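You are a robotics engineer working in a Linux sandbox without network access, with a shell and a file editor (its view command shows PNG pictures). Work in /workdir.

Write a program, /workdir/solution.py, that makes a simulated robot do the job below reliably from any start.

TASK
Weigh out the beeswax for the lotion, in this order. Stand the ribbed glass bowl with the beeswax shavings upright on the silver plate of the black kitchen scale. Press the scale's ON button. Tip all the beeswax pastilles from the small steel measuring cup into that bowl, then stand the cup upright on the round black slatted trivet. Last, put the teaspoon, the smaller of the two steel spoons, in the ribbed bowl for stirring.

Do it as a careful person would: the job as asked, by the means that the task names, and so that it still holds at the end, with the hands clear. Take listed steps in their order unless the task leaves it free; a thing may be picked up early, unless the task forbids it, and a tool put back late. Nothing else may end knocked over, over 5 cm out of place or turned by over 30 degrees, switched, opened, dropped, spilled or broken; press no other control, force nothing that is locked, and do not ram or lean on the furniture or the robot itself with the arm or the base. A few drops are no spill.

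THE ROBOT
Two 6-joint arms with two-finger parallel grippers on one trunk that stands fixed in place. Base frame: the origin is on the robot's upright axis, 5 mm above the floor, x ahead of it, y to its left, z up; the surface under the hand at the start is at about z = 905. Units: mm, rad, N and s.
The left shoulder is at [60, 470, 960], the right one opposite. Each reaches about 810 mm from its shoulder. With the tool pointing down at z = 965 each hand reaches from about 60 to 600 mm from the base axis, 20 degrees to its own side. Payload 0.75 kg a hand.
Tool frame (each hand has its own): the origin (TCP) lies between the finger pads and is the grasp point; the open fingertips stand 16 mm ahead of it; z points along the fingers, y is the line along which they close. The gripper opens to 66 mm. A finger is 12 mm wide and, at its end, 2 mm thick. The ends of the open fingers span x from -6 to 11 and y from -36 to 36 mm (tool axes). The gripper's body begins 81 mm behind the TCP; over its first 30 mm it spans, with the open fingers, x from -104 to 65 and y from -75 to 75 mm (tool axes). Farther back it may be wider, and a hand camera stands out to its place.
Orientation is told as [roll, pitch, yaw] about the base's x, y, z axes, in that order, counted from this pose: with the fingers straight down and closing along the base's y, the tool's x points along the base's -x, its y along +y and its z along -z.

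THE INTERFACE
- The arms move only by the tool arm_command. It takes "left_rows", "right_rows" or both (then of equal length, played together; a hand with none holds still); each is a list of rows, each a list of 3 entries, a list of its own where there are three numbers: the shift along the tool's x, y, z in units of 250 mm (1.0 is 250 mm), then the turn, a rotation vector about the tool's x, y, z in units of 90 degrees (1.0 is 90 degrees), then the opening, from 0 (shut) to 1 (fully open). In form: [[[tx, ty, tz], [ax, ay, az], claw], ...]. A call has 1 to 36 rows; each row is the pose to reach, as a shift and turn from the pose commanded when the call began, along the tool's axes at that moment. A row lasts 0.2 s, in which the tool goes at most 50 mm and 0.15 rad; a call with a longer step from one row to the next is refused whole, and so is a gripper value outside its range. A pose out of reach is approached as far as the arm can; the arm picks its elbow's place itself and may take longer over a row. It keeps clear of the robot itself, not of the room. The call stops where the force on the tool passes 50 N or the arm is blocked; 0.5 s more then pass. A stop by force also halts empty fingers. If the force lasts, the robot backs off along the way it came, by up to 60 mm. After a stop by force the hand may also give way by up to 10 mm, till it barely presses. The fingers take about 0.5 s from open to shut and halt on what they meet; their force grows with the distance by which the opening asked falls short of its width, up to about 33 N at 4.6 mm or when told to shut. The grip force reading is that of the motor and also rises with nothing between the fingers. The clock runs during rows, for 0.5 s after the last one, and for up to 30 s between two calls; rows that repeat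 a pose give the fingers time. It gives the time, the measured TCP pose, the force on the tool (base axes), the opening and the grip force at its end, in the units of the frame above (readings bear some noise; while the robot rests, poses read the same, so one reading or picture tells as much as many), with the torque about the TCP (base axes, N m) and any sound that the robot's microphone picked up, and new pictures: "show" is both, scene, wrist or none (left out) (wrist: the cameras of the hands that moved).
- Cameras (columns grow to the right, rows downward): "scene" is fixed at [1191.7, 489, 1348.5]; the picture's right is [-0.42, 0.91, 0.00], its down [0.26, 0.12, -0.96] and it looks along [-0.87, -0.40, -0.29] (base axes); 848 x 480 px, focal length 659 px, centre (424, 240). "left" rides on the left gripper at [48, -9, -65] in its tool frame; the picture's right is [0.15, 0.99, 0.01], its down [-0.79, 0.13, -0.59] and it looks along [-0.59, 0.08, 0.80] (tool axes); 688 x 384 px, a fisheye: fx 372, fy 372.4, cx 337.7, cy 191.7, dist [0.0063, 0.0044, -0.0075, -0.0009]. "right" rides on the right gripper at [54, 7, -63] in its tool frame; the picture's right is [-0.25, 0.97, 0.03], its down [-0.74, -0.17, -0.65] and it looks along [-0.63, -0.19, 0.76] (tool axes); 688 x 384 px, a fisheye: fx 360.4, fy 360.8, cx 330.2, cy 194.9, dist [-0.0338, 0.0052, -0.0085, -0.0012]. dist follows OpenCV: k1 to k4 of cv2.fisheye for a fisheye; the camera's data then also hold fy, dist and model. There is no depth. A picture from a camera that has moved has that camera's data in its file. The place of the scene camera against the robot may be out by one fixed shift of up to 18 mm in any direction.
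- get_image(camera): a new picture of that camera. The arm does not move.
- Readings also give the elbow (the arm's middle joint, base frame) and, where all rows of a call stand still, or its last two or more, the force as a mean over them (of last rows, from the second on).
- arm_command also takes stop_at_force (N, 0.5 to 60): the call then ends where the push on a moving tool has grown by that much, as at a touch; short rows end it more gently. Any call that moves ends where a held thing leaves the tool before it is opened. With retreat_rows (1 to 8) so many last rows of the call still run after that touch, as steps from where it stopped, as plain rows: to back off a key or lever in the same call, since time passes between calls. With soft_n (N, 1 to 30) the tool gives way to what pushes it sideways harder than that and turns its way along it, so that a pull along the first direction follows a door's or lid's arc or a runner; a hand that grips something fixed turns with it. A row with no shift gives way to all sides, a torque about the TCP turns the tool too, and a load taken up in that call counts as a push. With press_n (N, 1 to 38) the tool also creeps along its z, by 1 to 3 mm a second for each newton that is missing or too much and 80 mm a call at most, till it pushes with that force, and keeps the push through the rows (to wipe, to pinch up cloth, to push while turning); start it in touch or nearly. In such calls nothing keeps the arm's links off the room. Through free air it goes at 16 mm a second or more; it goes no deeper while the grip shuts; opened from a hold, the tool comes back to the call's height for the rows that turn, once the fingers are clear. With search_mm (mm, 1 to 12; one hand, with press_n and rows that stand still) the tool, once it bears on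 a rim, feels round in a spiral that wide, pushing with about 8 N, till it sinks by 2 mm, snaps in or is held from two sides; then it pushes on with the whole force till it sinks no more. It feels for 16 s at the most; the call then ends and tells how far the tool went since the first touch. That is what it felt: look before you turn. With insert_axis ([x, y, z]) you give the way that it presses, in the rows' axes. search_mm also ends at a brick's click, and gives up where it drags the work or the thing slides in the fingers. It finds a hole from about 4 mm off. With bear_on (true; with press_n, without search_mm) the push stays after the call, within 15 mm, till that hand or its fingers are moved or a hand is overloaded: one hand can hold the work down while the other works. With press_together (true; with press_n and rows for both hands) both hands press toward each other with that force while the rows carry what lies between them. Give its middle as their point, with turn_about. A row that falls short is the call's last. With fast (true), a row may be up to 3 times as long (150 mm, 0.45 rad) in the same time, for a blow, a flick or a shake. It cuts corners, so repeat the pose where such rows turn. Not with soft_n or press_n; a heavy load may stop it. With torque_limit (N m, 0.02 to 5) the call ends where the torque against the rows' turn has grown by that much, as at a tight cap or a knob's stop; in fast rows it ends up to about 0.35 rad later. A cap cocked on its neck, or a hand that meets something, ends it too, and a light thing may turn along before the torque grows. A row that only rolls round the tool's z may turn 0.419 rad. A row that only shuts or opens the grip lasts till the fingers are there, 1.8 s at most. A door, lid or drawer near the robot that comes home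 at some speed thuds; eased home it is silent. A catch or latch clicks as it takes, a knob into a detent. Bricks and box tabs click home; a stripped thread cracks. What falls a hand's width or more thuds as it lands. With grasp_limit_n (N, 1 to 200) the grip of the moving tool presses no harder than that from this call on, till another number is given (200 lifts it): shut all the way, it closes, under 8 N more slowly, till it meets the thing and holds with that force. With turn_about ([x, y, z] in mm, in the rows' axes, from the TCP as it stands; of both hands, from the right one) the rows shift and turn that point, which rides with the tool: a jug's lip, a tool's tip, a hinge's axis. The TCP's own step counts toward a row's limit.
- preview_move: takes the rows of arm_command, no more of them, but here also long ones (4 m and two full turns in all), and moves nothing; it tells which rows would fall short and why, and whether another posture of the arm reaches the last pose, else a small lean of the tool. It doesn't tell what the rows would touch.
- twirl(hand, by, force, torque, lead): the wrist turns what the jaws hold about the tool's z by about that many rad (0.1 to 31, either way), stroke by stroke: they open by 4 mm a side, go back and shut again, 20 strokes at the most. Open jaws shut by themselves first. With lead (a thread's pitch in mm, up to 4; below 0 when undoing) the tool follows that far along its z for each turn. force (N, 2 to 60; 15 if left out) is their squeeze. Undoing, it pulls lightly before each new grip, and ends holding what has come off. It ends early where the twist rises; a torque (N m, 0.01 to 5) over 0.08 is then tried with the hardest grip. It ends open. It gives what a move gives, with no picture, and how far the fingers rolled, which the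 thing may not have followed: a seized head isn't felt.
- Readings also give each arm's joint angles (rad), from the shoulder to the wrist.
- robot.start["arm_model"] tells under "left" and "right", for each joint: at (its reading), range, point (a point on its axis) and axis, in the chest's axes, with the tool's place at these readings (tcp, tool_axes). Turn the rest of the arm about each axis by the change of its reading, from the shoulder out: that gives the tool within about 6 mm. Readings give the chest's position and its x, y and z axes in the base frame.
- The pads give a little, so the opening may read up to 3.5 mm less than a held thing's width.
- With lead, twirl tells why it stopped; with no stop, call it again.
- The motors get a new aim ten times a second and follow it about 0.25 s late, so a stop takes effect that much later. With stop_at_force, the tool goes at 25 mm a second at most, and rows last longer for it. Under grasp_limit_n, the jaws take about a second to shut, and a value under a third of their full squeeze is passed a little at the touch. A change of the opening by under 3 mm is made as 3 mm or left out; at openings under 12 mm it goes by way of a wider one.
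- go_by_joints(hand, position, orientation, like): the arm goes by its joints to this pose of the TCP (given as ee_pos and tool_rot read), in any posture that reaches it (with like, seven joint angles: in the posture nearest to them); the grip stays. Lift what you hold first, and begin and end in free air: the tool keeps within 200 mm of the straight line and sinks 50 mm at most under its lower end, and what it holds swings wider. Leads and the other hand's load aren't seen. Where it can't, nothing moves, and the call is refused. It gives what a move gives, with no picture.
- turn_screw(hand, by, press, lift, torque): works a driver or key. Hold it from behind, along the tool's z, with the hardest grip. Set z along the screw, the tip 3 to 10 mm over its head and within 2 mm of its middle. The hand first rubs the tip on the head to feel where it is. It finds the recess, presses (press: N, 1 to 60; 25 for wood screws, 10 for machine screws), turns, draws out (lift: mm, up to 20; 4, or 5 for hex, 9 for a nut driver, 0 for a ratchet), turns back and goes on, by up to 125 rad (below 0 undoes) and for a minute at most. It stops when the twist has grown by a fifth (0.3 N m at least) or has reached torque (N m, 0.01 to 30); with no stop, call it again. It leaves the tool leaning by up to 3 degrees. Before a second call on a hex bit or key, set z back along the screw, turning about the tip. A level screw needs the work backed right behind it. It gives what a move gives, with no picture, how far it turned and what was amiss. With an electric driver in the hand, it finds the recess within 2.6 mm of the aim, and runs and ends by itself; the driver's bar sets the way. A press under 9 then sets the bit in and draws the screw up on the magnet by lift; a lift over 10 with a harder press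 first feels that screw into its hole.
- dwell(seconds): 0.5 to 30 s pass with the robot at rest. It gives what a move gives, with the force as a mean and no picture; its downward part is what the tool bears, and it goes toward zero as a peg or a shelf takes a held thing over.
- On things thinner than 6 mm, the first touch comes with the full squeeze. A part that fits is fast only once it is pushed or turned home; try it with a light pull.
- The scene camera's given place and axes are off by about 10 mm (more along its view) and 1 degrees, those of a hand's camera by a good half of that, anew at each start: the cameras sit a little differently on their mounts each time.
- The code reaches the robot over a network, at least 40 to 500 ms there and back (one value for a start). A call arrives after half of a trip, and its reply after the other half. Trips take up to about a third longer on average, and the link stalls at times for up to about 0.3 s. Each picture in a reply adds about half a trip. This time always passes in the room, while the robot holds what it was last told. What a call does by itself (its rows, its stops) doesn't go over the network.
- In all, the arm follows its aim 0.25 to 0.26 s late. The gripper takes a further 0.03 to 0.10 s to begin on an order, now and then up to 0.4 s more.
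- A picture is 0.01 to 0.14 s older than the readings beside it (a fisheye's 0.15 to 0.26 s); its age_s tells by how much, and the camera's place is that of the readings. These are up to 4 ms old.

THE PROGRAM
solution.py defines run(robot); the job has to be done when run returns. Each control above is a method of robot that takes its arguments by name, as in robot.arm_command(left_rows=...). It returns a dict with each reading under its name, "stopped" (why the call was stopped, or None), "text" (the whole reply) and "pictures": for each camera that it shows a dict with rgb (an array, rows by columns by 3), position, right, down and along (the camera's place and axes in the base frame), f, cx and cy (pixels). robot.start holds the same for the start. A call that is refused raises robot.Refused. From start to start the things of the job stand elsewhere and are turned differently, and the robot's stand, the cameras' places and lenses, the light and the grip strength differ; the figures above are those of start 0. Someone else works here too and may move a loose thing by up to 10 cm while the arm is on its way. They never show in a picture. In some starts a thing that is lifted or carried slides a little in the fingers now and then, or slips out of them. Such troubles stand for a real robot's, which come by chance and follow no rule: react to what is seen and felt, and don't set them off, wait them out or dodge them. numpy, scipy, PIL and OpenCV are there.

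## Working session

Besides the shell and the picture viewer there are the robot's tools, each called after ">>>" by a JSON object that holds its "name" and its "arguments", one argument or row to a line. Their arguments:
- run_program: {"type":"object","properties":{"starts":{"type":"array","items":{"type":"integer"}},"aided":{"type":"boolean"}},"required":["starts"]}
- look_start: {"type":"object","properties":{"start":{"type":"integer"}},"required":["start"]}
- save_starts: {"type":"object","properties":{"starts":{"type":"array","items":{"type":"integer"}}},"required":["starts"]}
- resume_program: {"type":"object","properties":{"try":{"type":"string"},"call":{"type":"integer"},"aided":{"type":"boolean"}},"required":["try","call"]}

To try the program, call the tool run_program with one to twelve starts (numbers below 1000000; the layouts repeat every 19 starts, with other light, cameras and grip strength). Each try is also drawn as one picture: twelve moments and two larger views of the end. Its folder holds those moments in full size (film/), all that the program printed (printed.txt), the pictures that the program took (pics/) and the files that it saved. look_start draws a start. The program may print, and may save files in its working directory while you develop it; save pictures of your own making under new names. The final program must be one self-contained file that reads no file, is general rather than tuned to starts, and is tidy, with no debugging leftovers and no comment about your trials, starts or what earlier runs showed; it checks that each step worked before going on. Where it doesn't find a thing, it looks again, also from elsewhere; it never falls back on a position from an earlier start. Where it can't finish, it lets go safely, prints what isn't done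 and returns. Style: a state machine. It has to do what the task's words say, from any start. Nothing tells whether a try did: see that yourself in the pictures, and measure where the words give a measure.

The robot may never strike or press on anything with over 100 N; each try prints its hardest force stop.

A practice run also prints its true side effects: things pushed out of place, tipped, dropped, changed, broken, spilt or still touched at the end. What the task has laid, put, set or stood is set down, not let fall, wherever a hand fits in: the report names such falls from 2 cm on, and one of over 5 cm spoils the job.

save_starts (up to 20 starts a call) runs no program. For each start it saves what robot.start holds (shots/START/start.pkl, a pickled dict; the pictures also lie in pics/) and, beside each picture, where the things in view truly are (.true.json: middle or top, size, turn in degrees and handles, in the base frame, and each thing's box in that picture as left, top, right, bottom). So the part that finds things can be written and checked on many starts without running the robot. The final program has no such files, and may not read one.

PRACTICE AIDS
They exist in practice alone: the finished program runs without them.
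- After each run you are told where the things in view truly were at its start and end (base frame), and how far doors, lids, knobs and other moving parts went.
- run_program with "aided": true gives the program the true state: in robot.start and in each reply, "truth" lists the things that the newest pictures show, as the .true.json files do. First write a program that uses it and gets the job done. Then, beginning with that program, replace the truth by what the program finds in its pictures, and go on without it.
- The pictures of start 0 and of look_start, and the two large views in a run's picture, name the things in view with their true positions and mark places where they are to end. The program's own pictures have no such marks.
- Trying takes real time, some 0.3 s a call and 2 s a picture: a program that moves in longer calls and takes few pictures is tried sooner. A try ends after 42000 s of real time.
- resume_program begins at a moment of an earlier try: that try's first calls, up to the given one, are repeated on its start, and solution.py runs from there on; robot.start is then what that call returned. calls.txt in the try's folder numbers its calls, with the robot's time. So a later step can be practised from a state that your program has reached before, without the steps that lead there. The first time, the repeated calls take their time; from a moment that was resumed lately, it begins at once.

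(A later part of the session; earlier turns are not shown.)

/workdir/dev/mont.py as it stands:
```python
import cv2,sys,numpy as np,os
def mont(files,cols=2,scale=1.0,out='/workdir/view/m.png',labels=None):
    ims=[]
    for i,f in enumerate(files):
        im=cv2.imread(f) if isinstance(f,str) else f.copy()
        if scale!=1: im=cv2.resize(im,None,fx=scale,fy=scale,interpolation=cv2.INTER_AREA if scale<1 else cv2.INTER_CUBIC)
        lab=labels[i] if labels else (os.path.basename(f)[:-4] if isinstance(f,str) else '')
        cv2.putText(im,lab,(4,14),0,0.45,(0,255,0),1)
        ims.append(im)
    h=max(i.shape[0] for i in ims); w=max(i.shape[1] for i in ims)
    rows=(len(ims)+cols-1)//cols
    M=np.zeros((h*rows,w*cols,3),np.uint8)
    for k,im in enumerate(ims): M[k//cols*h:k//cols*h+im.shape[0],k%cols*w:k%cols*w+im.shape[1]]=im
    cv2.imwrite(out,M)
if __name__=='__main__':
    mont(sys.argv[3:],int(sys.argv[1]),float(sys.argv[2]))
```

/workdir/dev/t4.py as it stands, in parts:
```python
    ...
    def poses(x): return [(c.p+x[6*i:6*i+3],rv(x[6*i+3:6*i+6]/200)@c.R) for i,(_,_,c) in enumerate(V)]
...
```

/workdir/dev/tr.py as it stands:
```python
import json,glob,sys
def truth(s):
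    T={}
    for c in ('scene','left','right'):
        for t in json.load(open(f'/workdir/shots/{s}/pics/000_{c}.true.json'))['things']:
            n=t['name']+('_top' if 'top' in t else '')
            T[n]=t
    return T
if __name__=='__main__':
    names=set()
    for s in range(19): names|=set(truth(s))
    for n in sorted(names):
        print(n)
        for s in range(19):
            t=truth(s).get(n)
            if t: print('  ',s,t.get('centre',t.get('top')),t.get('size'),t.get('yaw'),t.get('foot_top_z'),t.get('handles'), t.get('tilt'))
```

```bash
mkdir -p /workdir/dev/src; cd /workdir/dev/src; cat > a_base.py <<'E'
"""Weigh out beeswax with a two-armed robot.

The ribbed bowl goes on the scale, the scale is switched on, the pastilles are
tipped from the cup into the bowl, the cup goes on the trivet and the teaspoon
into the bowl. Lengths are in mm, angles in rad, poses are 4x4 matrices in the
base frame. The state machine is the class Job at the end of this file.
"""
from dataclasses import dataclass

import cv2
import numpy as np
from scipy.ndimage import gaussian_filter1d, map_coordinates
from scipy.optimize import least_squares
from scipy.spatial import ConvexHull
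from scipy.spatial.transform import Rotation

X, Y, Z = np.eye(3)
DEG = np.pi / 180
SIDES = ("left", "right")


class Retry(Exception):
    """A step did not work; the state machine looks again and repeats it."""


class GiveUp(Exception):
    """The job cannot be finished."""


# ------------------------------------------------------------------ geometry

def unit(v):
    return v / (np.linalg.norm(v, axis=-1, keepdims=True) + 1e-12)


def norm(v):
    return np.linalg.norm(v, axis=-1)


def wrap(angle):
    return (angle + np.pi) % (2 * np.pi) - np.pi


def bearing(v):
    return np.arctan2(v[..., 1], v[..., 0])


def heading(angle):
    """Level unit vectors at the given bearings."""
    return np.stack([np.cos(angle), np.sin(angle), np.zeros_like(angle)], -1)


def around(count):
    return np.arange(count) * 2 * np.pi / count


def shift(v):
    """Translations; like turn, it takes arrays of values as well."""
    v = np.asarray(v, float)
    pose = np.zeros(v.shape[:-1] + (4, 4)) + np.eye(4)
    pose[..., :3, 3] = v
    return pose


def turn(axis, angle):
    """Rotations about the axis "x", "y" or "z"."""
    i, j = {"x": (1, 2), "y": (2, 0), "z": (0, 1)}[axis]
    pose = np.zeros(np.shape(angle) + (4, 4)) + np.eye(4)
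    pose[..., i, i] = pose[..., j, j] = np.cos(angle)
    pose[..., j, i] = np.sin(angle)
    pose[..., i, j] = -pose[..., j, i]
    return pose


def twist(move, rotvec):
    pose = shift(move)
    pose[..., :3, :3] = Rotation.from_rotvec(rotvec).as_matrix()
    return pose


def inverse(pose):
    return np.linalg.inv(pose)


def place_of(pose):
    return pose[..., :3, 3]


def carry(pose, points):
    """Points (n, 3) given in the axes of a pose, in the outer frame."""
    return points @ np.swapaxes(pose[..., :3, :3], -1, -2) + pose[..., None, :3, 3]


def rotvec_between(a, b):
    return Rotation.from_matrix(a[:3, :3].T @ b[:3, :3]).as_rotvec()


def between(a, b, fractions):
    """Poses on the straight way from a to b."""
    t = np.asarray(fractions)[:, None]
    return a @ twist(t * place_of(inverse(a) @ b), t * rotvec_between(a, b))


def eased(steps):
    """Fractions up to 1 that start and end slowly, no step over 1/steps."""
    count = int(np.ceil(steps)) + 2
    speed = np.minimum(np.minimum(np.arange(count), np.arange(count)[::-1]) + 1, 3)
    return np.cumsum(speed) / speed.sum()


def tool_pose(point, azimuth, tilt, roll=0.0):
    """Fingers down, tilted forward along the azimuth, then rolled."""
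    return shift(point) @ turn("z", azimuth) @ turn("y", np.pi - tilt) @ turn("z", roll)


def grid(*axes):
    """All combinations of the given values, as one flat array per axis."""
    return [a.ravel() for a in np.meshgrid(*axes, indexing="ij")]


E
cat > b_arm.py <<'E'
# ---------------------------------------------------------------------- arms

MAX_GAP = 66.0
TIP = np.array([3.3, 0.0, 16.0])  # middle of the fingertips, in tool axes


class Arm:
    """Kinematics and motion of one arm.

    The motors' readings are off by a joint error that Calibration finds.
    "Motor" angles are as read; all other angles and poses are true ones.
    """

    SAG = np.array([0, 3.4, 0, 30, 10, 0]) * 1e-3  # rad per N m
    DRAG = np.array([1.5, 10, 7, 2, 3, 2]) * 1e-3  # rad lost to friction
    DRAG_BY_LOAD = np.array([0, 1.0, 0, 0, 0, 0]) * 1e-3

    def __init__(self, robot, side):
        self.robot, self.side = robot, side
        model = robot.start["arm_model"][side]
        points, axes, at, limits = (np.delete(model[key], 2, 0)
                                    for key in ("point", "axis", "at", "range"))
        upper, fore = points[2] - points[1], points[4] - points[2]
        hand = np.array(model["tcp"]) - points[4]
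        self.shoulder = points[1] + robot.start["chest position"]
        self.upper, self.fore, self.hand = norm(upper), norm(fore), norm(hand)
        self.crank = np.arctan2(upper @ np.cross(axes[1], Z), upper[2]) - at[1]
        self.signs = np.sign([axes[0] @ Z, 1, 1, axes[3] @ fore, 1, axes[5] @ hand])
        self.low, self.high = np.sort(limits * self.signs[:, None]).T
        self.low[2] = self.crank + 0.2  # the elbow stays bent
        self.low[4] = 0.15  # and so does the wrist
        self.offset, self.flex = np.zeros(6), np.zeros(6)
        self.mount = np.eye(4)  # correction of the camera's place on the hand
        self.load = 0.0  # kg
        self.opening = MAX_GAP
        self.read(robot.start)
        self.lean, self.trim = np.zeros(6), np.zeros(6)
        self.goal, self.commanded = self.motors, self.reading

    def frames(self, q):
        """Frames after each joint; the last one is the tool's pose."""
        waist = shift(self.shoulder) @ turn("z", q[..., 0])
        upper = waist @ turn("y", q[..., 1] + self.crank)
        fore = upper @ shift(self.upper * Z) @ turn("y", q[..., 2] - self.crank)
        rolled = fore @ shift(self.fore * Z) @ turn("z", q[..., 3])
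        wrist = rolled @ turn("y", q[..., 4])
        tool = wrist @ shift(self.hand * Z) @ turn("z", q[..., 5])
        return waist, upper, fore, rolled, wrist, tool

    def forward(self, q):
        return self.frames(q)[-1]

    def solve(self, poses):
        """Joint angles, elbow up; out of reach, the elbow comes out straight."""
        wrist = place_of(poses) - poses[..., :3, 2] * self.hand - self.shoulder
        cosine = (norm(wrist) ** 2 - self.upper ** 2 - self.fore ** 2) / (2 * self.upper * self.fore)
        bend = np.arccos(np.clip(cosine, -1, 1))
        rise = (np.arctan2(norm(wrist[..., :2]), wrist[..., 2])
                - np.arctan2(self.fore * np.sin(bend), self.upper + self.fore * np.cos(bend)))
        rest = turn("y", -rise - bend) @ turn("z", -bearing(wrist)) @ poses
        return np.stack([bearing(wrist), rise - self.crank, bend + self.crank,
                         np.arctan2(rest[..., 1, 2], rest[..., 0, 2]),
                         np.arccos(np.clip(rest[..., 2, 2], -1, 1)),
                         np.arctan2(rest[..., 2, 1], -rest[..., 2, 0])], -1)

    def slack(self, poses):
        """How far the nearest joint is from its limit; below 0: out of reach."""
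        q = self.solve(poses)
        return np.minimum(q - self.low, self.high - q).min(-1)

    def weight_torques(self, q):
        frames = self.frames(q)
        _, shoulder, elbow, wrist, _, tcp = map(place_of, frames)
        masses = ((1, (shoulder + elbow) / 2, 0.8), (2, (elbow + wrist) / 2, 0.75),
                  (5, 0.6 * wrist + 0.4 * tcp, 0.7), (5, tcp, self.load))
        torques = []
        for joint, (frame, column) in enumerate(zip(frames, (2, 1, 1, 2, 1, 2))):
            lever = sum((at - place_of(frame)) * kg for link, at, kg in masses if link >= joint)
            axis = frame[..., :3, column]
            torques.append(9.8e-3 * (lever[..., 0] * axis[..., 1] - lever[..., 1] * axis[..., 0]))
        return np.stack(torques, -1)

    def joint_error(self, torques):
        return self.offset + self.flex * torques

    def read(self, reply):
        def get(name):
            return np.array(reply[f"{self.side}_{name}"], float)

        roll, pitch, yaw = get("tool_rot")
        self.reading = (shift(get("ee_pos")) @ turn("z", yaw) @ turn("y", pitch)
                        @ turn("x", roll) @ turn("y", np.pi))
        self.motors = np.delete(get("joint angles"), 2) * self.signs
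        self.gap = float(get("finger_gap"))

    @property
    def joints(self):
        return self.motors + self.joint_error(self.weight_torques(self.motors))

    @property
    def pose(self):
        """Where the tool is."""
        return self.forward(self.joints)

    @property
    def target(self):
        """Where the tool was last sent."""
        return self.forward(self.goal + self.joint_error(self.weight_torques(self.goal)))

    def aim_for(self, motors):
        """The command that brings the soft, dragging joints to these angles."""
        torques = self.weight_torques(motors)
        drag = self.DRAG + self.DRAG_BY_LOAD * np.abs(torques)
        return self.forward(motors + self.lean * drag - self.SAG * torques + self.trim)

    def anchor(self, pose):
        """Go to a pose by an absolute command, so that the command is known."""
        q = self.solve(pose)
        motors = q - self.joint_error(self.weight_torques(q))
        self.lean, self.trim = np.sign(motors - self.motors), np.zeros(6)
        aim = self.aim_for(motors)
        angles = Rotation.from_matrix((aim @ turn("y", np.pi))[:3, :3]).as_euler("xyz")
        reply = self.robot.go_by_joints(hand=self.side, position=place_of(aim).tolist(),
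                                        orientation=angles.tolist())
        self.goal, self.commanded = motors, aim
        self.take(reply)

    def take(self, reply):
        self.read(reply)
        if reply["stopped"]:
            self.goal, self.trim = self.motors, np.zeros(6)
            self.commanded = self.aim_for(self.motors)
            raise Retry(f"the {self.side} arm was stopped: {reply['stopped']}")

    def play(self, path, opening=None, hold=0):
        """Run through joint angles, one row each, and rest for hold rows."""
        if opening is not None:
            self.opening = opening
        aims = [self.commanded]
        for q in path:
            motors = q - self.joint_error(self.weight_torques(q))
            step = motors - self.goal
            lean = np.clip(self.lean + np.where(np.abs(step) > 1e-4, step, 0) / 5e-4, -1, 1)
            self.trim *= (1 - np.abs(lean - self.lean) / 2) * np.exp(-np.abs(step).max())
            self.lean, self.goal = lean, motors
            aim = self.aim_for(motors)
            count = 1 + int(max(norm(place_of(aim - aims[-1])) / 48,
                                norm(rotvec_between(aims[-1], aim)) / 0.145))
            aims += list(between(aims[-1], aim, np.arange(1, count + 1) / count))
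        aims = aims[1:] + aims[-1:] * hold
        for first in range(0, len(aims), 36):
            part, base = aims[first:first + 36], self.commanded
            rows = [[(place_of(inverse(base) @ aim) / 250).tolist(),
                     (rotvec_between(base, aim) / (np.pi / 2)).tolist(),
                     self.opening / MAX_GAP] for aim in part]
            reply = self.robot.arm_command(**{f"{self.side}_rows": rows})
            self.commanded = part[-1]
            self.take(reply)

    def follow(self, poses, **options):
        """Run through tool poses, one row each."""
        path = self.solve(poses)
        jumps = np.abs(np.diff(np.vstack([self.goal, path]), axis=0))
        if self.slack(poses).min() < -0.03 or jumps.max() > 1.0:
            raise Retry(f"the way is out of the {self.side} arm's reach")
        self.play(path, **options)

    def line(self, pose, step=25.0, **options):
        """Go straight to a pose, by at most step mm a row."""
        start = self.target
        steps = max(norm(place_of(pose - start)), 300 * norm(rotvec_between(start, pose))) / step
        self.follow(between(start, pose, eased(steps)), **options)

    def swing(self, pose, **options):
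        """Go to a pose by turning all joints evenly; for free air."""
        start, end = self.solve(self.target), self.solve(pose)
        steps = np.abs((end - start) / [0.08, 0.1, 0.12, 0.12, 0.12, 0.13]).max()
        self.play(start + eased(steps)[:, None] * (end - start), **options)

    def settle(self, tolerance=1.5, rounds=4):
        """Take up what the joints still lack of the last target."""
        for _ in range(rounds):
            if norm(place_of(self.pose - self.target)) < tolerance:
                return
            lack = self.goal - self.motors
            back = (lack * self.lean <= 0) & (np.abs(lack) > 0.002)
            self.trim = np.where(back, 0, np.clip(self.trim + lack, -0.04, 0.04))
            self.lean = np.where(back, np.sign(lack), self.lean)
            self.play([self.solve(self.target)])

    def set_opening(self, opening):
        self.play([], opening=opening, hold=3)


E
cat > c_view.py <<'E'
# ------------------------------------------------------------------ pictures

# Corners of one finger in tool axes, y counted from its tip's inner face.
FINGER = np.array([[8.2, 0, 16], [8.2, 2, 16], [-1.6, 0, 16], [-1.6, 2, 16],
                   [20.6, 5.9, -45], [20.6, 28.1, -45], [-23.2, 5.9, -45], [-23.2, 28.1, -45]])


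def finger_corners(gap, sign):
    return (FINGER + gap / 2 * Y) * [1, sign, 1]


def blur(image, sigma):
    return cv2.GaussianBlur(image, (0, 0), sigma)


def sample(image, pixels, outside="nearest"):
    return map_coordinates(image, [pixels[..., 1], pixels[..., 0]], order=1, mode=outside)


class View:
    """A picture with its camera's geometry; arm is None for the scene camera."""

    def __init__(self, picture, arm=None):
        self.arm = arm
        self.rgb = np.asarray(picture["rgb"], np.float32)
        self.gray = np.log(blur(self.rgb.mean(2), 0.7) + 10)
        self.focal = np.array([picture["f"], picture.get("fy", picture["f"])])
        self.middle = np.array([picture["cx"], picture["cy"]])
        self.dist = picture["dist"] if picture.get("model") == "fisheye" else None
        u, _, vt = np.linalg.svd(np.transpose([picture[k] for k in ("right", "down", "along")]))
        self.pose = shift(picture["position"])
        self.pose[:3, :3] = u @ vt
        self.clear = np.ones(self.gray.shape, np.float32)  # 0 where nothing can be seen
        if arm:
            self.motors, self.gap = arm.motors, arm.gap
            self.torques = arm.weight_torques(arm.motors)
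            self.rounding = inverse(arm.forward(arm.motors)) @ arm.reading
            self.bracket = inverse(arm.reading) @ self.pose
            self.locate()
            self.mask_fingers()

    def locate(self):
        """Set the tool's and the camera's pose from the arm's calibration."""
        arm = self.arm
        self.tool = arm.forward(self.motors + arm.joint_error(self.torques)) @ self.rounding
        self.pose = self.tool @ self.bracket @ arm.mount

    def mask_fingers(self):
        rows, columns = self.gray.shape
        rays = self.local_rays(np.dstack(np.meshgrid(np.arange(columns), np.arange(rows))))
        hidden = rays[..., 2] < np.cos(58 * DEG)
        camera = inverse(self.pose) @ self.tool
        for sign in (-1, 1):
            corners = carry(camera, finger_corners(self.gap, sign))
            faces = ConvexHull(np.vstack([corners, np.zeros(3)])).equations
            hidden |= (rays @ faces[np.abs(faces[:, 3]) < 1e-6, :3].T < 0.008).all(-1)
        self.clear = (~hidden).astype(np.float32)

    @property
    def eye(self):
        return place_of(self.pose)

    def spread(self, angle):
        return np.polyval([*self.dist[::-1], 1], np.minimum(angle, 1.25) ** 2)

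    def local_pixels(self, points):
        """Pixels of points given in the camera's axes."""
        if self.dist is None:
            scale = 1 / np.maximum(points[..., 2], 1e-3)
        else:
            radius = np.hypot(points[..., 0], points[..., 1]) + 1e-9
            angle = np.arctan2(radius, points[..., 2])
            scale = angle * self.spread(angle) / radius
        return points[..., :2] * scale[..., None] * self.focal + self.middle

    def local_rays(self, pixels):
        """Unit rays of pixels, in the camera's axes."""
        flat = (pixels - self.middle) / self.focal
        radius = norm(flat)[..., None]
        angle = np.arctan(radius)
        if self.dist is not None:
            for _ in range(6):
                angle = radius / self.spread(angle)
        return np.concatenate([unit(flat) * np.sin(angle), np.cos(angle)], -1)

    def pixels(self, points):
        return self.local_pixels((points - self.eye) @ self.pose[:3, :3])

    def sees(self, points):
        return sample(self.clear, self.pixels(points), "constant") > 0.99


class Plan:
    """A view redrawn as seen from straight above, true at the middle's height.

    Columns run along the base's x, rows along its y.
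    """

    def __init__(self, view, middle, reach, cell):
        self.cell = cell
        count = int(reach / cell)
        self.corner = middle - count * cell * (X + Y)
        cells = np.dstack(np.meshgrid(*[np.arange(2 * count + 1)] * 2))
        self.points = self.point(cells)
        pixels = view.pixels(self.points).astype(np.float32)
        shrink = cell * view.focal[0] / norm(middle - view.eye)
        self.rgb = cv2.remap(blur(view.rgb, max(0.35 * shrink, 0.3)), pixels, None,
                             cv2.INTER_LINEAR, borderMode=cv2.BORDER_REPLICATE)
        self.clear = cv2.remap(view.clear, pixels, None, cv2.INTER_LINEAR) > 0.99
        self.log = np.log(self.rgb + 10)
        self.gray = np.log(self.rgb.mean(2) + 10)

    def point(self, cells):
        return self.corner + np.asarray(cells) @ np.eye(2, 3) * self.cell


def erode(mask, size):
    return cv2.erode(mask.astype(np.uint8), np.ones((size, size), np.uint8)) > 0


E
cat > d_calib.py <<'E'
# --------------------------------------------------------------- calibration

class Calibration:
    """Finds the joint errors, the hand cameras' mounts and the counter's height.

    The outline of the fingers ties each camera to its hand; the pattern of the
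    flat counter, matched between pictures, ties the hands to the counter.
    """

    # Expected sizes, per arm: joint offsets, joint flex, mount shift, mount turn.
    SPREAD = np.r_[0.02, 0.012, 0.02, 0.05, 0.04, 0.04, 1e-6, 0.001, 0.002, 0.01, 0.01, 1e-6,
                   4, 4, 7, [0.006] * 3]

    def __init__(self, arms, counter=905.0):
        self.arms, self.nominal, self.counter = arms, counter, counter
        self.values = np.zeros(2 * len(self.SPREAD) + 1)
        self.outlines, self.views, self.features, self.matches = {}, [], [], []
        self.sift = cv2.SIFT_create(1500, contrastThreshold=0.02)

    def find_fingers(self, views):
        """Fit the outline of the open fingers in the mean of one hand's views."""
        view = views[0]
        gray = np.mean([np.minimum(v.gray, np.median(v.gray[:120])) for v in views], 0)
        points, ahead = [], []
        for sign in (-1, 1):
            corners = finger_corners(view.gap, sign)
            for a, b, span in ((5, 1, (0.45, 0.95, 16)), (0, 2, (0.2, 0.85, 8)), (2, 6, (0.07, 0.75, 18))):
                edge = corners[b] - corners[a]
                points.append(corners[a] + np.linspace(*span)[:, None] * edge)
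                ahead.append(points[-1] + sign * 0.1 * unit(edge))
        points, ahead = (carry(inverse(view.bracket), np.vstack(p)) for p in (points, ahead))
        along = unit(view.local_pixels(ahead) - view.local_pixels(points))
        outward = np.stack([-along[:, 1], along[:, 0]], -1)
        moves = np.transpose(grid(*[np.arange(-r, r + 1, 1.5) for r in (13.5, 13.5, 24)]))
        pixels, soft = view.local_pixels(points - moves[:, None]), blur(gray, 2)
        contrast = sample(soft, pixels + 5 * outward) - sample(soft, pixels - 5 * outward)
        mount = np.r_[moves[contrast.sum(1).argmax()], 0, 0, 0]
        for reach in (9, 4):
            pixels = view.local_pixels(carry(inverse(twist(mount[:3], mount[3:])), points))
            steps = np.arange(-reach, reach + 0.1, 0.25)
            profiles = np.exp(sample(gray, pixels[:, None] + outward[:, None] * steps[:, None]))
            rise = gaussian_filter1d(profiles, 2, axis=1, order=1)
            found = pixels + outward * steps[rise.argmax(1), None]
            self.outlines[view.arm] = (view, points, outward, found)
            mount = least_squares(
                lambda m: np.r_[self.outline_misfit(view.arm, twist(m[:3], m[3:])), m / self.SPREAD[12:]],
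                mount, x_scale=self.SPREAD[12:], loss="soft_l1").x
        first = self.arms.index(view.arm) * len(self.SPREAD)
        self.values[first + 12:first + 18] = mount / self.SPREAD[12:]
        self.apply(self.values)
        for other in views:
            other.locate()
            other.mask_fingers()

    def outline_misfit(self, arm, mount):
        view, points, outward, found = self.outlines[arm]
        return 2 * ((view.local_pixels(carry(inverse(mount), points)) - found) * outward).sum(1)

    def add(self, view):
        """Match the counter's pattern in a hand's view with the earlier views."""
        height = view.eye[2] - self.counter
        middle = view.eye - height * Z + 0.8 * height * view.pose[:3, 2] * [1, 1, 0]
        plan = Plan(view, middle, min(1.5 * height, 450), 1.2)
        tint = 1.5 * plan.log[..., 2] - 0.5 * plan.log[..., 0]
        detail = blur(tint, 1) - blur(tint, 8)
        usable = plan.clear & (norm(plan.points - view.eye) < 2.2 * height)
        if usable.sum() < 2000:
            return
        usable &= (np.abs(detail) < 0.2) & (plan.gray > np.percentile(plan.gray[usable], 70) - 0.6)
        spots, codes = self.sift.detectAndCompute(np.clip(128 + 800 * detail, 0, 255).astype(np.uint8),
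                                                  erode(usable, 13).astype(np.uint8))
        if len(spots) < 12:
            return
        points = plan.point([spot.pt for spot in spots])
        rays = unit((points - view.eye) @ view.pose[:3, :3])
        pairs = []
        for index, (old_points, old_codes, old_rays) in enumerate(self.features):
            near = (norm(points[:, None] - old_points) < 90).astype(np.uint8)
            best = [m for m in cv2.BFMatcher().knnMatch(codes, old_codes, 2, near) if len(m) == 2]
            good = [(a.queryIdx, a.trainIdx) for a, b in best if a.distance < 0.72 * b.distance]
            if len(good) < 12:
                continue
            new, old = np.transpose(good)
            flat = cv2.findHomography(points[new, :2], old_points[old, :2], cv2.RANSAC, 2.0)[1]
            kept = np.flatnonzero(flat)
            if len(kept) >= 12:
                some = kept[::1 + len(kept) // 50]
                pairs.append((len(kept), len(self.views), index, rays[new[some]], old_rays[old[some]]))
        self.matches += [pair[1:] for pair in sorted(pairs, key=lambda p: -p[0])[:4]]
        self.views.append(view)
        self.features.append((points, codes, rays))

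    def apply(self, values):
        for arm, part in zip(self.arms, values[:-1].reshape(2, -1) * self.SPREAD):
            arm.offset, arm.flex, arm.mount = part[:6], part[6:12], twist(part[12:15], part[15:])
        self.counter = self.nominal + 12 * values[-1]
        for view in self.views:
            view.locate()

    def misfit(self, values):
        self.apply(values)
        parts = [self.outline_misfit(arm, arm.mount) for arm in self.outlines]
        for first, second, *rays in self.matches:
            spots, ranges = [], 0
            for view, local in zip((self.views[first], self.views[second]), rays):
                ray = local @ view.pose[:3, :3].T
                length = (self.counter - view.eye[2]) / ray[:, 2:]
                spots.append(view.eye[:2] + ray[:, :2] * length)
                ranges = ranges + length
            parts.append(((spots[0] - spots[1]) * 700 / ranges).ravel())
        return np.concatenate(parts)

    def solve(self, widths=(1.0,)):
        """Fit all values; each width is a round that distrusts larger misfits."""
        for width in widths:
            trust = 1 / np.sqrt(1 + (self.misfit(self.values) / width) ** 2)
            self.values = least_squares(lambda v: np.r_[self.misfit(v) * trust, 1.5 * v],
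                                        self.values, max_nfev=4).x
        self.apply(self.values)


E
cat > ../wrap.py <<'E'


# ---- development wrapper
import sys as _sys, pickle as _pickle, traceback as _tb, time as _time
np.set_printoptions(precision=2, suppress=True, linewidth=220)
TRUTH = {}
class _Rec:
    def __init__(s, robot):
        s._r = robot; s.start = robot.start; s.Refused = robot.Refused; s.log = [('start', {}, robot.start)]; s._t(robot.start)
    def _t(s, r):
        for t in r.get('truth') or []: TRUTH[t['name'] + ('_top' if 'top' in t else '')] = t
    def __getattr__(s, n):
        f = getattr(s._r, n)
        def g(**k):
            try: r = f(**k)
            except s.Refused as e:
                s.log.append((n, k, {'refused': str(e)})); print('   REFUSED', n, e); raise
            s.log.append((n, k, r)); s._t(r)
            if r.get('stopped'): print('   STOPPED call', len(s.log) - 1, r['stopped'])
            for l in r.get('text', '').splitlines():
                if 'sound' in l or 'heard' in l: print('   call', len(s.log) - 1, l)
            return r
        return g
_run = run
def run(robot):
    out = _sys.stdout; _sys.stdout = open('log.txt', 'w', buffering=1); rec = _Rec(robot); globals()['REC'] = rec
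    try: _run(rec)
    except Exception: _tb.print_exc(file=_sys.stdout)
    finally:
        print('cpu', round(_time.process_time()))
        _pickle.dump(rec.log, open('log.pkl', 'wb')); _sys.stdout.close(); _sys.stdout = out
        print(''.join(l[:150] for l in open('log.txt').readlines()[-2:]))
E
cat > ../e4.py <<'E'
def snap(robot, arm):
    return View(robot.get_image(camera=arm.side)['pictures'][arm.side], arm)
def survey(robot):
    arms = [Arm(robot, s) for s in SIDES]; cal = Calibration(arms); allv = []
    for arm in arms:
        inw = -np.sign(arm.shoulder[1]); views = [View(robot.start['pictures'][arm.side], arm)]
        for k, (az, r, h, tilt, roll) in enumerate(((-15, 300, 270, 5, 0), (20, 400, 230, 5, -25), (60, 260, 250, 20, 10), (50, 440, 210, 8, -20), (30, 270, 290, 8, 10))):
            az = az * DEG * inw
            pose = tool_pose(arm.shoulder + r * heading(az) + h * Z, az, tilt * DEG, -roll * DEG * inw)
            (arm.swing if k else arm.anchor)(pose)
            print(arm.side, 'slack', arm.slack(pose).round(2), 'err', place_of(arm.pose - pose), (arm.motors - arm.goal) * 1000)
            views.append(snap(robot, arm))
        cal.find_fingers(views); allv += views
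    t = _time.time()
    for v in allv: cal.add(v)
    print('add', _time.time() - t, len(cal.matches))
    cal.solve((30, 8, 2, 1)); print('solve', _time.time() - t)
    print('counter', cal.counter, TRUTH['teaspoon']['foot_top_z'], np.median(np.abs(cal.misfit(cal.values))))
    for a in arms: print(a.offset / DEG, a.flex / DEG, place_of(a.mount))
    return arms, cal, allv
E
cat > ../e5.py <<'E'
def run(robot):
    arms, cal, views = survey(robot)
    rng = np.random.default_rng(int(robot.start['pictures']['left']['f'] * 10))
    for n in ('ribbed glass bowl', 'scale plate_top', 'measuring cup', 'trivet_top', 'teaspoon'):
        c = np.array(TRUTH[n].get('centre', TRUTH[n].get('top')))
        if 'cup' in n: c = c - 43.5 * heading(TRUTH[n]['yaw'] * DEG) + 20 * Z
        arm = min(arms, key=lambda a: norm(c - a.shoulder)); az = bearing(c - arm.shoulder)
        for dist in (190, 110):
            for _ in range(500):
                pose = tool_pose(c, az + rng.uniform(-.3, .3), rng.uniform(0, .3 + _ / 400), rng.uniform(-.5, .5) * (1 + _ % 3)) @ shift(-dist * np.array([-.4, 0, .92]))
                if arm.slack(pose) > .08 and pose[2, 3] > cal.counter + (125 if 'bowl' in n else 95): break
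            else: continue
            arm.swing(pose); e = place_of(arm.pose - pose); dq = (arm.motors - arm.goal) * 1000; n0 = len(robot.log)
            arm.settle(); print(n, 'err', e, dq, 'settled', place_of(arm.pose - pose), len(robot.log) - n0)
            v = snap(robot, arm); p0 = v.tool; cal.add(v); cal.solve()
            print('    counter', cal.counter.round(1), 'shift', place_of(v.tool - p0), rotvec_between(p0, v.tool) / DEG, len(cal.matches))
        arm.swing(tool_pose(arm.shoulder + 300 * heading(az) + 230 * Z, az, .2))
E
cd /workdir; cat dev/src/[a-d]*.py dev/e4.py dev/e5.py dev/wrap.py > solution.py
```

```text
(no output)
```

>>> {"name": "run_program", "arguments": {
  "starts": [2],
  "aided": true
}}

```text
start 2: the program ran to its end; ended at 86 s after 66 calls; force stops 0; side effects: none; picture: runs/006_start2/film.png
truly, at the start (base frame, mm): ribbed glass bowl middle [491.0, -103.0, 965.0], turned -92.0 degrees; scale plate top [432.0, 312.0, 940.0], turned -104.0 degrees; scale power button middle [372.0, 376.0, 939.0], slid to -0.0 (shut 0.0, open 2.0); measuring cup middle [687.0, 162.0, 946.0], turned 86.0 degrees; trivet top [422.0, 71.0, 938.0], turned -178.0 degrees; teaspoon middle [352.0, -67.0, 927.0], turned 10.0 degrees; spoon middle [353.0, -577.0, 929.0], turned 61.0 degrees; tea tree bottle cap middle [417.0, -321.0, 981.0], turned -104.0 degrees; pot holder middle [434.0, 552.0, 926.0], turned -97.0 degrees; tea tree oil bottle middle [417.0, -321.0, 952.0], turned -104.0 degrees; scale tare button middle [349.0, 285.0, 939.0], slid to -0.0 (shut 0.0, open 2.0); timer dial middle [463.0, -624.0, 968.0], turned to 0.0 degrees (shut 0.0, open 355.0); kitchen scale middle [411.0, 317.0, 930.0], turned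 -104.0 degrees; lavender bottle cap middle [423.0, -264.0, 981.0], turned -73.0 degrees; kitchen timer middle [463.0, -624.0, 937.0], turned -107.0 degrees; lavender oil bottle middle [423.0, -264.0, 952.0], turned -73.0 degrees
truly, at the end (base frame, mm): ribbed glass bowl middle [491.0, -103.0, 965.0], turned -92.0 degrees; scale plate top [432.0, 312.0, 940.0], turned -104.0 degrees; scale power button middle [372.0, 376.0, 939.0], slid to -0.0 (shut 0.0, open 2.0); measuring cup middle [687.0, 162.0, 946.0], turned 86.0 degrees; trivet top [422.0, 71.0, 938.0], turned -178.0 degrees; teaspoon middle [352.0, -67.0, 927.0], turned 10.0 degrees; scale tare button middle [349.0, 285.0, 939.0], slid to -0.0 (shut 0.0, open 2.0); coconut oil bowl middle [382.0, -182.0, 954.0], turned -92.0 degrees; lavender bottle cap middle [423.0, -264.0, 981.0], turned -73.0 degrees; coconut oil lump middle [366.0, -201.0, 931.0]; tea tree bottle cap middle [417.0, -321.0, 981.0], turned -104.0 degrees; coconut oil lump middle [372.0, -169.0, 933.0]; coconut oil lump middle [393.0, -208.0, 932.0]; coconut oil lump middle [404.0, -192.0, 933.0]; lavender oil bottle middle [423.0, -264.0, 952.0], turned -73.0 degrees; kitchen scale middle [411.0, 317.0, 930.0], turned -104.0 degrees
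truly, parts that move: scale power button slides from 0 (shut) to 2 (open) mm: -0 at the start, -0 to -0 on the way, -0 at the end; scale tare button slides from 0 (shut) to 2 (open) mm: -0 at the start, -0 to -0 on the way, -0 at the end; timer dial turns from 0 (shut) to 355 (open) degrees: 0 at the start, 0 to 0 on the way, 0 at the end; hot plate dial turns from 0 (shut) to 165 (open) degrees: 0 at the start, 0 to 0 on the way, 0 at the end
    counter 914.2 shift [0.28 0.4  1.09] [ 0.06 -0.03 -0.03] 44
cpu 11
```

```bash
cd /workdir; cat runs/006*/log.txt
```

```text
left slack 0.13 err [ 0.02 -1.48 -2.82] [-4.8  -2.81 13.95  0.   -4.46  2.  ]
left slack 0.2 err [-0.11  1.61 -2.17] [ 5.07  0.67  6.71 -3.    2.29  5.33]
left slack 0.49 err [ 0.47 -0.86 -2.04] [ 2.2   6.7   0.14 -3.    3.63 -1.53]
left slack 0.28 err [-0.66  1.05 -3.55] [ 1.66 -5.9  21.52 -3.   -6.58  0.07]
left slack 0.12 err [ 1.84  0.09 -2.85] [ 5.6   1.64  9.66 -3.   -6.27  5.47]
right slack 0.13 err [-0.1   0.97 -2.27] [ 4.8  -1.48 10.26 -3.   -2.11  2.  ]
right slack 0.2 err [ 0.57  0.07 -0.79] [ 1.93  4.15 -3.29 -5.    2.81 -0.33]
right slack 0.49 err [ 2.38  0.1  -2.5 ] [-9.2   6.9   1.74  2.    1.83 -1.47]
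right slack 0.29 err [-0.23 -0.24 -1.6 ] [ 1.34  0.63  4.42 -3.    0.99 -5.07]
right slack 0.12 err [ 0.87  1.8  -2.77] [ 5.4   7.97  1.99 -2.    3.08  6.53]
add 2.519479513168335 19
solve 3.2417149543762207
counter 914.7978350289995 [920.0, 934.0] 1.606296465336193
[-0.63 -1.34  1.36  2.04 -3.92  0.74] [ 0.    0.1   0.45  0.01  1.47 -0.  ] [ -2.39  -5.22 -11.37]
[ 0.39 -1.3   0.3  -2.52 -2.26 -0.91] [-0.    0.16  0.34  0.05  2.21 -0.  ] [-0.55 -2.92  0.23]
ribbed glass bowl err [-1.13 -2.16 -1.51] [-3.2  -5.   13.1   2.71  2.1   0.1 ] settled [ 0.36  1.05 -0.54] 1
    counter 913.3 shift [ 0.74  0.02 -1.11] [-0.1   0.1   0.09] 23
ribbed glass bowl err [-2.28 -0.48 -6.25] [1.63 5.81 8.96 0.69 5.78 2.82] settled [ 1.21 -0.41  0.76] 2
    counter 913.3 shift [0.76 0.78 0.58] [-0.06 -0.02  0.06] 25
scale plate_top err [-1.67  0.53 -1.41] [-2.03 -2.71  7.84  3.25  1.41 -1.51] settled [1.42 0.61 0.94] 3
    counter 913.6 shift [ 1.11 -0.39  0.77] [-0.03  0.01  0.05] 29
scale plate_top err [-0.18  1.76 -1.19] [ 3.21 -0.54  4.66  1.55  0.09  3.65] settled [ 0.42 -0.24  1.73] 4
    counter 913.7 shift [ 0.19 -0.37  0.17] [ 0.01 -0.02  0.05] 29
measuring cup err [ 0.72  0.54 -2.5 ] [  2.51  12.5  -15.39  -3.11  15.83  -0.17] settled [ 0.55 -0.77  0.98] 2
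    counter 914.2 shift [-0.27 -0.39  1.46] [ 0.19 -0.25  0.01] 32
measuring cup err [-0.9   0.44 -2.31] [ 0.81  0.03  5.64 -2.74  2.74 -2.1 ] settled [-0.11 -1.37  1.19] 4
    counter 914.3 shift [-0.14 -0.37  0.68] [ 0.02 -0.15  0.05] 33
trivet_top err [ 0.58  0.68 -2.81] [ 2.59  4.25  2.85 -1.45  2.5   4.51] settled [ 0.62 -1.14  0.75] 2
    counter 914.2 shift [ 0.48 -0.13  0.05] [-0.08  0.01 -0.08] 37
trivet_top err [-0.12  0.72 -3.4 ] [ 1.39  5.41  2.08 -1.46  2.93 -2.83] settled [-0.37  0.43 -0.97] 1
    counter 914.1 shift [ 0.32 -0.21  0.03] [-0.05  0.02 -0.04] 37
teaspoon err [-0.93 -1.78 -4.39] [-3.29  2.11 10.94  3.77  1.5   0.53] settled [0.51 0.95 0.23] 2
    counter 913.4 shift [-0.05  0.17 -0.41] [0.03 0.   0.03] 41
teaspoon err [-0.11  0.17  1.19] [-0.12 -1.84 -0.93  1.19 -0.11  0.92] settled [-0.11  0.17  1.19] 0
    counter 914.2 shift [0.28 0.4  1.09] [ 0.06 -0.03 -0.03] 44
cpu 11
```

```bash
cd /workdir/dev; cat > rp.py <<'E'
import pickle,glob,sys,time as _time
import numpy as np
np.set_printoptions(precision=2, suppress=True, linewidth=220)
from mont import mont
for _f in sorted(glob.glob('/workdir/dev/src/*.py')): exec(compile(open(_f).read(),_f,'exec'))
def load(name):
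    log=pickle.load(open(glob.glob(f'/workdir/runs/{name}/log.pkl')[0],'rb')); T={}
    for _,_,r in log[::-1]:
        for t in r.get('truth') or []: T[t['name']+('_top' if 'top' in t else '')]=t
    return log,T
class Fake:
    def __init__(s,log): s.start=log[0][2]
def bgr(rgb,gain=None):
    g=gain or 200/np.percentile(rgb,90)
    return np.clip(rgb[...,::-1]*g,0,255).astype(np.uint8).copy()
E
cat > t9.py <<'E'
from rp import *
log,T=load('006*'); arms={s:Arm(Fake(log),s) for s in SIDES}
print(log[2][2].keys(), log[1][2]['text'][:200])
for n,k,r in log:
    if 'time_s' in r and 'left_ee_pos' in r: [a.read(r) for a in arms.values()]
    for s,p in r.get('pictures',{}).items():
        if s in arms: print(s,place_of(View(p,arms[s]).bracket),p['age_s'],end=';')
E
python3 t9.py
```

```text
dict_keys(['stopped', 'text', 'taken', 'truth', 'pictures']) time_s: 1.4
left_ee_pos: [349.7, 546.0, 1227.3]
left_tool_rot: [0.0, -0.08, 0.255]
left_contact_force: [-12.1, -5.0, -19.0]
left_torque: [0.01, -0.39, -0.01]
left_finger_gap: 65.9
left_grip_force: 0.1
right [ 54.93  13.59 -66.63] 0.212;left [ 49.67 -10.8  -63.55] 0.173;left [ 49.24 -10.78 -63.74] 0.174;left [ 49.18 -11.34 -63.93] 0.195;left [ 49.59 -11.32 -63.79] 0.195;left [ 49.24 -10.78 -63.83] 0.193;left [ 49.93 -10.99 -63.93] 0.171;right [ 54.69  13.02 -66.74] 0.225;right [ 54.87  13.67 -66.75] 0.213;right [ 54.72  13.42 -66.77] 0.216;right [ 54.79  13.68 -66.87] 0.228;right [ 54.92  13.35 -66.72] 0.239;right [ 55.08  13.54 -66.62] 0.233;right [ 54.73  13.45 -66.97] 0.229;left [ 49.5  -11.09 -63.85] 0.193;left [ 49.7  -11.1  -63.54] 0.184;left [ 49.61 -11.16 -63.71] 0.191;left [ 49.49 -11.3  -63.77] 0.175;left [ 49.23 -11.24 -63.54] 0.166;left [ 49.34 -11.2  -64.03] 0.185;right [ 54.93  13.58 -66.94] 0.224;right [ 54.71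  13.8  -66.53] 0.232;
```

```bash
cd /workdir/dev; cat >> rp.py <<'E'
def views_of(log):
    arms={s:Arm(Fake(log),s) for s in SIDES}; V=[]
    for i,(n,k,r) in enumerate(log):
        if 'left_ee_pos' in r: [a.read(r) for a in arms.values()]
        for s,p in r.get('pictures',{}).items():
            v=View(p,arms.get(s)); v.call=i; V.append(v)
    return list(arms.values()),V
E
cat > t9.py <<'E'
from rp import *
log,T=load('006*'); arms,V=views_of(log); V=[v for v in V if v.arm]
cal=Calibration(arms)
for a in arms: cal.find_fingers([v for v in V if v.arm is a][:6]); print(place_of(a.mount),np.median(np.abs(cal.outline_misfit(a,a.mount))))
for v in V: cal.add(v)
print([len(f[0]) for f in cal.features])
for w in ((30,8,2,1),(1,1,1)):
    cal.solve(w); r=cal.misfit(cal.values); print(cal.counter,np.median(np.abs(r)),np.median(np.abs(r[:168]))); o=168
    for i,j,a,b in cal.matches: print((i,j,len(a),float(np.median(np.abs(r[o:o+2*len(a)])).round(1))),end=''); o+=2*len(a)
    print()
# free per-view poses
P0=[v.pose for v in cal.views]
def f(x):
    P=[p@twist(y[:3],y[3:]/200) for p,y in zip(P0,x.reshape(-1,6))]; o=[]
    for i,j,a,b in cal.matches:
        s=[];rg=0
        for p,l in ((P[i],a),(P[j],b)):
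            ray=l@p[:3,:3].T; L=(cal.counter-p[2,3])/ray[:,2:]; s.append(p[:2,3]+ray[:,:2]*L); rg=rg+L
        o.append(((s[0]-s[1])*700/rg).ravel())
    return np.r_[np.concatenate(o),x*.3]
s=least_squares(f,np.zeros(6*len(P0)),loss='soft_l1',max_nfev=15); print(np.median(np.abs(s.fun)))
for v,y in zip(cal.views,s.x.reshape(-1,6)): print(v.arm.side,v.motors,v.torques[3:5],v.bracket[:3,:3]@y[:3],v.bracket[:3,:3]@y[3:]/200/DEG)
E
python3 t9.py
```

```text
[ -1.18  -4.12 -11.62] 0.24855433931982418
[ 0.03 -2.65  0.31] 0.10929279453634816
[739, 154, 401, 187, 242, 188, 290, 737, 734, 321, 365, 604, 589, 592, 297, 231, 615, 448, 141, 377, 492, 360]
921.5756300297071 1.4645227406292673 0.3917099716654065
(5, 4, 17, 1.8)(5, 3, 13, 1.7)(6, 3, 22, 2.8)(6, 5, 21, 1.4)(6, 4, 19, 2.3)(6, 2, 13, 0.7)(7, 0, 42, 4.4)(8, 0, 39, 1.1)(8, 7, 38, 4.7)(9, 8, 19, 4.6)(9, 7, 13, 3.7)(10, 8, 29, 3.0)(10, 0, 29, 2.5)(10, 7, 18, 1.4)(10, 5, 17, 0.5)(11, 8, 35, 2.0)(11, 7, 38, 1.9)(11, 0, 35, 2.3)(11, 10, 26, 1.8)(12, 8, 42, 1.8)(12, 10, 46, 1.5)(12, 11, 29, 0.9)(12, 7, 17, 4.1)(13, 12, 34, 1.1)(13, 11, 18, 0.4)(14, 6, 41, 1.9)(14, 3, 24, 1.5)(14, 4, 19, 1.0)(14, 5, 16, 0.6)(16, 5, 15, 3.6)(17, 16, 15, 1.0)(18, 5, 23, 2.2)(18, 12, 17, 0.5)(18, 4, 16, 3.4)(18, 3, 13, 2.9)(20, 13, 26, 0.7)(20, 11, 24, 1.5)(20, 12, 20, 0.6)(20, 9, 16, 3.9)(21, 20, 26, 0.9)(21, 13, 19, 0.8)(21, 12, 17, 1.3)
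918.3293089235054 1.451469374664471 0.38873073136739283
(5, 4, 17, 1.7)(5, 3, 13, 1.7)(6, 3, 22, 3.0)(6, 5, 21, 1.4)(6, 4, 19, 2.5)(6, 2, 13, 0.8)(7, 0, 42, 4.2)(8, 0, 39, 0.9)(8, 7, 38, 4.9)(9, 8, 19, 5.2)(9, 7, 13, 3.9)(10, 8, 29, 3.0)(10, 0, 29, 2.2)(10, 7, 18, 1.7)(10, 5, 17, 0.6)(11, 8, 35, 2.0)(11, 7, 38, 1.8)(11, 0, 35, 2.3)(11, 10, 26, 1.6)(12, 8, 42, 1.5)(12, 10, 46, 1.3)(12, 11, 29, 0.6)(12, 7, 17, 4.5)(13, 12, 34, 1.0)(13, 11, 18, 0.3)(14, 6, 41, 1.9)(14, 3, 24, 1.6)(14, 4, 19, 1.1)(14, 5, 16, 0.6)(16, 5, 15, 3.3)(17, 16, 15, 1.2)(18, 5, 23, 2.0)(18, 12, 17, 0.5)(18, 4, 16, 3.5)(18, 3, 13, 3.0)(20, 13, 26, 0.7)(20, 11, 24, 1.2)(20, 12, 20, 0.6)(20, 9, 16, 4.8)(21, 20, 26, 1.0)(21, 13, 19, 0.8)(21, 12, 17, 1.7)
0.21950434948087924
right [ 0.   -0.34  1.59  0.    1.9   0.  ] [-0. -0.] [-2.02 -1.11  0.47] [0.23 0.45 0.27]
left [-0.   -0.34  1.59 -0.    1.9  -0.  ] [-0. -0.] [-0.  0. -0.] [-0. -0. -0.]
left [ 0.26 -0.09  1.09 -0.    2.06  0.  ] [-0.    0.04] [ 1.47  0.56 -0.84] [0.46 0.48 0.14]
left [-0.34  0.21  0.84 -0.    2.   -0.43] [0.   0.04] [ 0.53  2.78 -1.83] [ 0.22  0.74 -0.23]
left [-1.04 -0.43  1.52 -0.    1.71  0.17] [0.   0.18] [-1.87  1.18  0.95] [ 0.18  0.27 -0.37]
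left [-0.87  0.3   0.81 -0.    1.91 -0.35] [0.   0.07] [-0.1  -0.32 -0.82] [0.31 0.34 0.1 ]
left [-0.52 -0.18  1.11 -0.    2.08  0.18] [0.   0.07] [ 0.62 -2.26  1.28] [ 0.2  -0.2  -0.01]
right [-0.26 -0.09  1.09 -0.    2.06  0.  ] [0.   0.04] [-0.34  3.07  1.63] [ 0.31  0.59 -0.47]
right [ 0.35  0.22  0.84 -0.01  2.    0.44] [0.   0.05] [-1.4  -0.93 -0.51] [0.3  0.3  0.34]
right [ 1.04 -0.43  1.52  0.    1.71 -0.18] [-0.    0.18] [ 0.72  0.29 -1.  ] [-0.08  0.42  1.11]
right [ 0.87  0.3   0.79 -0.    1.92  0.34] [0.   0.07] [ 1.3   1.03 -0.83] [-0.11  0.3   0.21]
right [ 0.53 -0.18  1.1  -0.    2.09 -0.17] [0.   0.07] [-4.04  2.01  1.47] [0.01 0.26 0.34]
right [ 0.67  0.41  0.74  0.04  1.89 -0.26] [-0.02  0.05] [ 0.23  0.88 -1.19] [-0.09  0.31  0.26]
right [ 0.64  0.32  1.17  0.12  1.41 -0.32] [-0.06  0.13] [0.25 0.95 0.41] [-0.05 -0.04  0.27]
left [-0.3  -0.1   1.47 -0.04  1.77  0.42] [0.02 0.  ] [-0.34 -1.38 -1.01] [ 0.33  0.35 -0.15]
left [-0.45  0.01  1.59 -0.04  1.55 -0.59] [ 0.02 -0.  ] [ 0. -0. -0.] [-0.  0.  0.]
left [-0.44  0.53  0.72 -0.16  1.48 -0.01] [0.08 0.22] [-1.49  0.1   0.8 ] [ 0.   -0.17  0.08]
left [-0.46  0.75  0.55 -0.06  1.36  0.64] [0.03 0.26] [0.89 3.48 0.04] [ 0.11 -0.4   0.16]
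left [-0.95  0.27  1.05  0.02  1.72 -0.71] [-0.01  0.06] [-1.3  -0.82  0.22] [0.32 0.13 0.18]
left [-0.86  0.2   1.43  0.01  1.27 -0.25] [-0.01  0.13] [-0.  0.  0.] [-0. -0.  0.]
right [ 0.81  0.05  1.42  0.1   1.54 -0.55] [-0.05  0.08] [ 0.48  0.9  -0.88] [-0.07  0.03  0.21]
right [ 0.87  0.31  1.25  0.05  1.56 -0.64] [-0.03  0.02] [ 1.63  1.74 -2.37] [-0.05 -0.27  0.46]
```

```bash
cd /workdir/dev; cat > t10.py <<'E'
from rp import *
from tr import truth
ims=[]
for s,n in ((16,'ribbed glass bowl'),(9,'ribbed glass bowl'),(12,'measuring cup'),(13,'measuring cup'),(6,'teaspoon'),(11,'teaspoon')):
    d=pickle.load(open(f'../shots/{s}/start.pkl','rb')); v=View(d['pictures']['scene']); t=truth(s)[n]; c=np.array(t['centre'])
    a=unit(c-v.eye); r=unit(np.cross(a,Z)); u=np.cross(r,a)
    x,y=np.meshgrid(np.arange(-100,100,.4),np.arange(80,-80,-.4)); px=v.pixels(c+x[...,None]*r+y[...,None]*u).astype(np.float32)
    im=bgr(cv2.remap(v.rgb,px,None,cv2.INTER_CUBIC)); im[::25,::5]=(0,255,0); im[::5,::25]=(0,255,0); ims.append(im); print(s,n,np.arcsin(-a[2])/DEG)
mont(ims,3)
E
python3 t10.py
```

```text
16 ribbed glass bowl 31.96598150587654
9 ribbed glass bowl 18.018000404581436
12 measuring cup 26.85023797513118
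13 measuring cup 46.92046168012196
6 teaspoon 29.69517353471406
11 teaspoon 27.19268189855708
```

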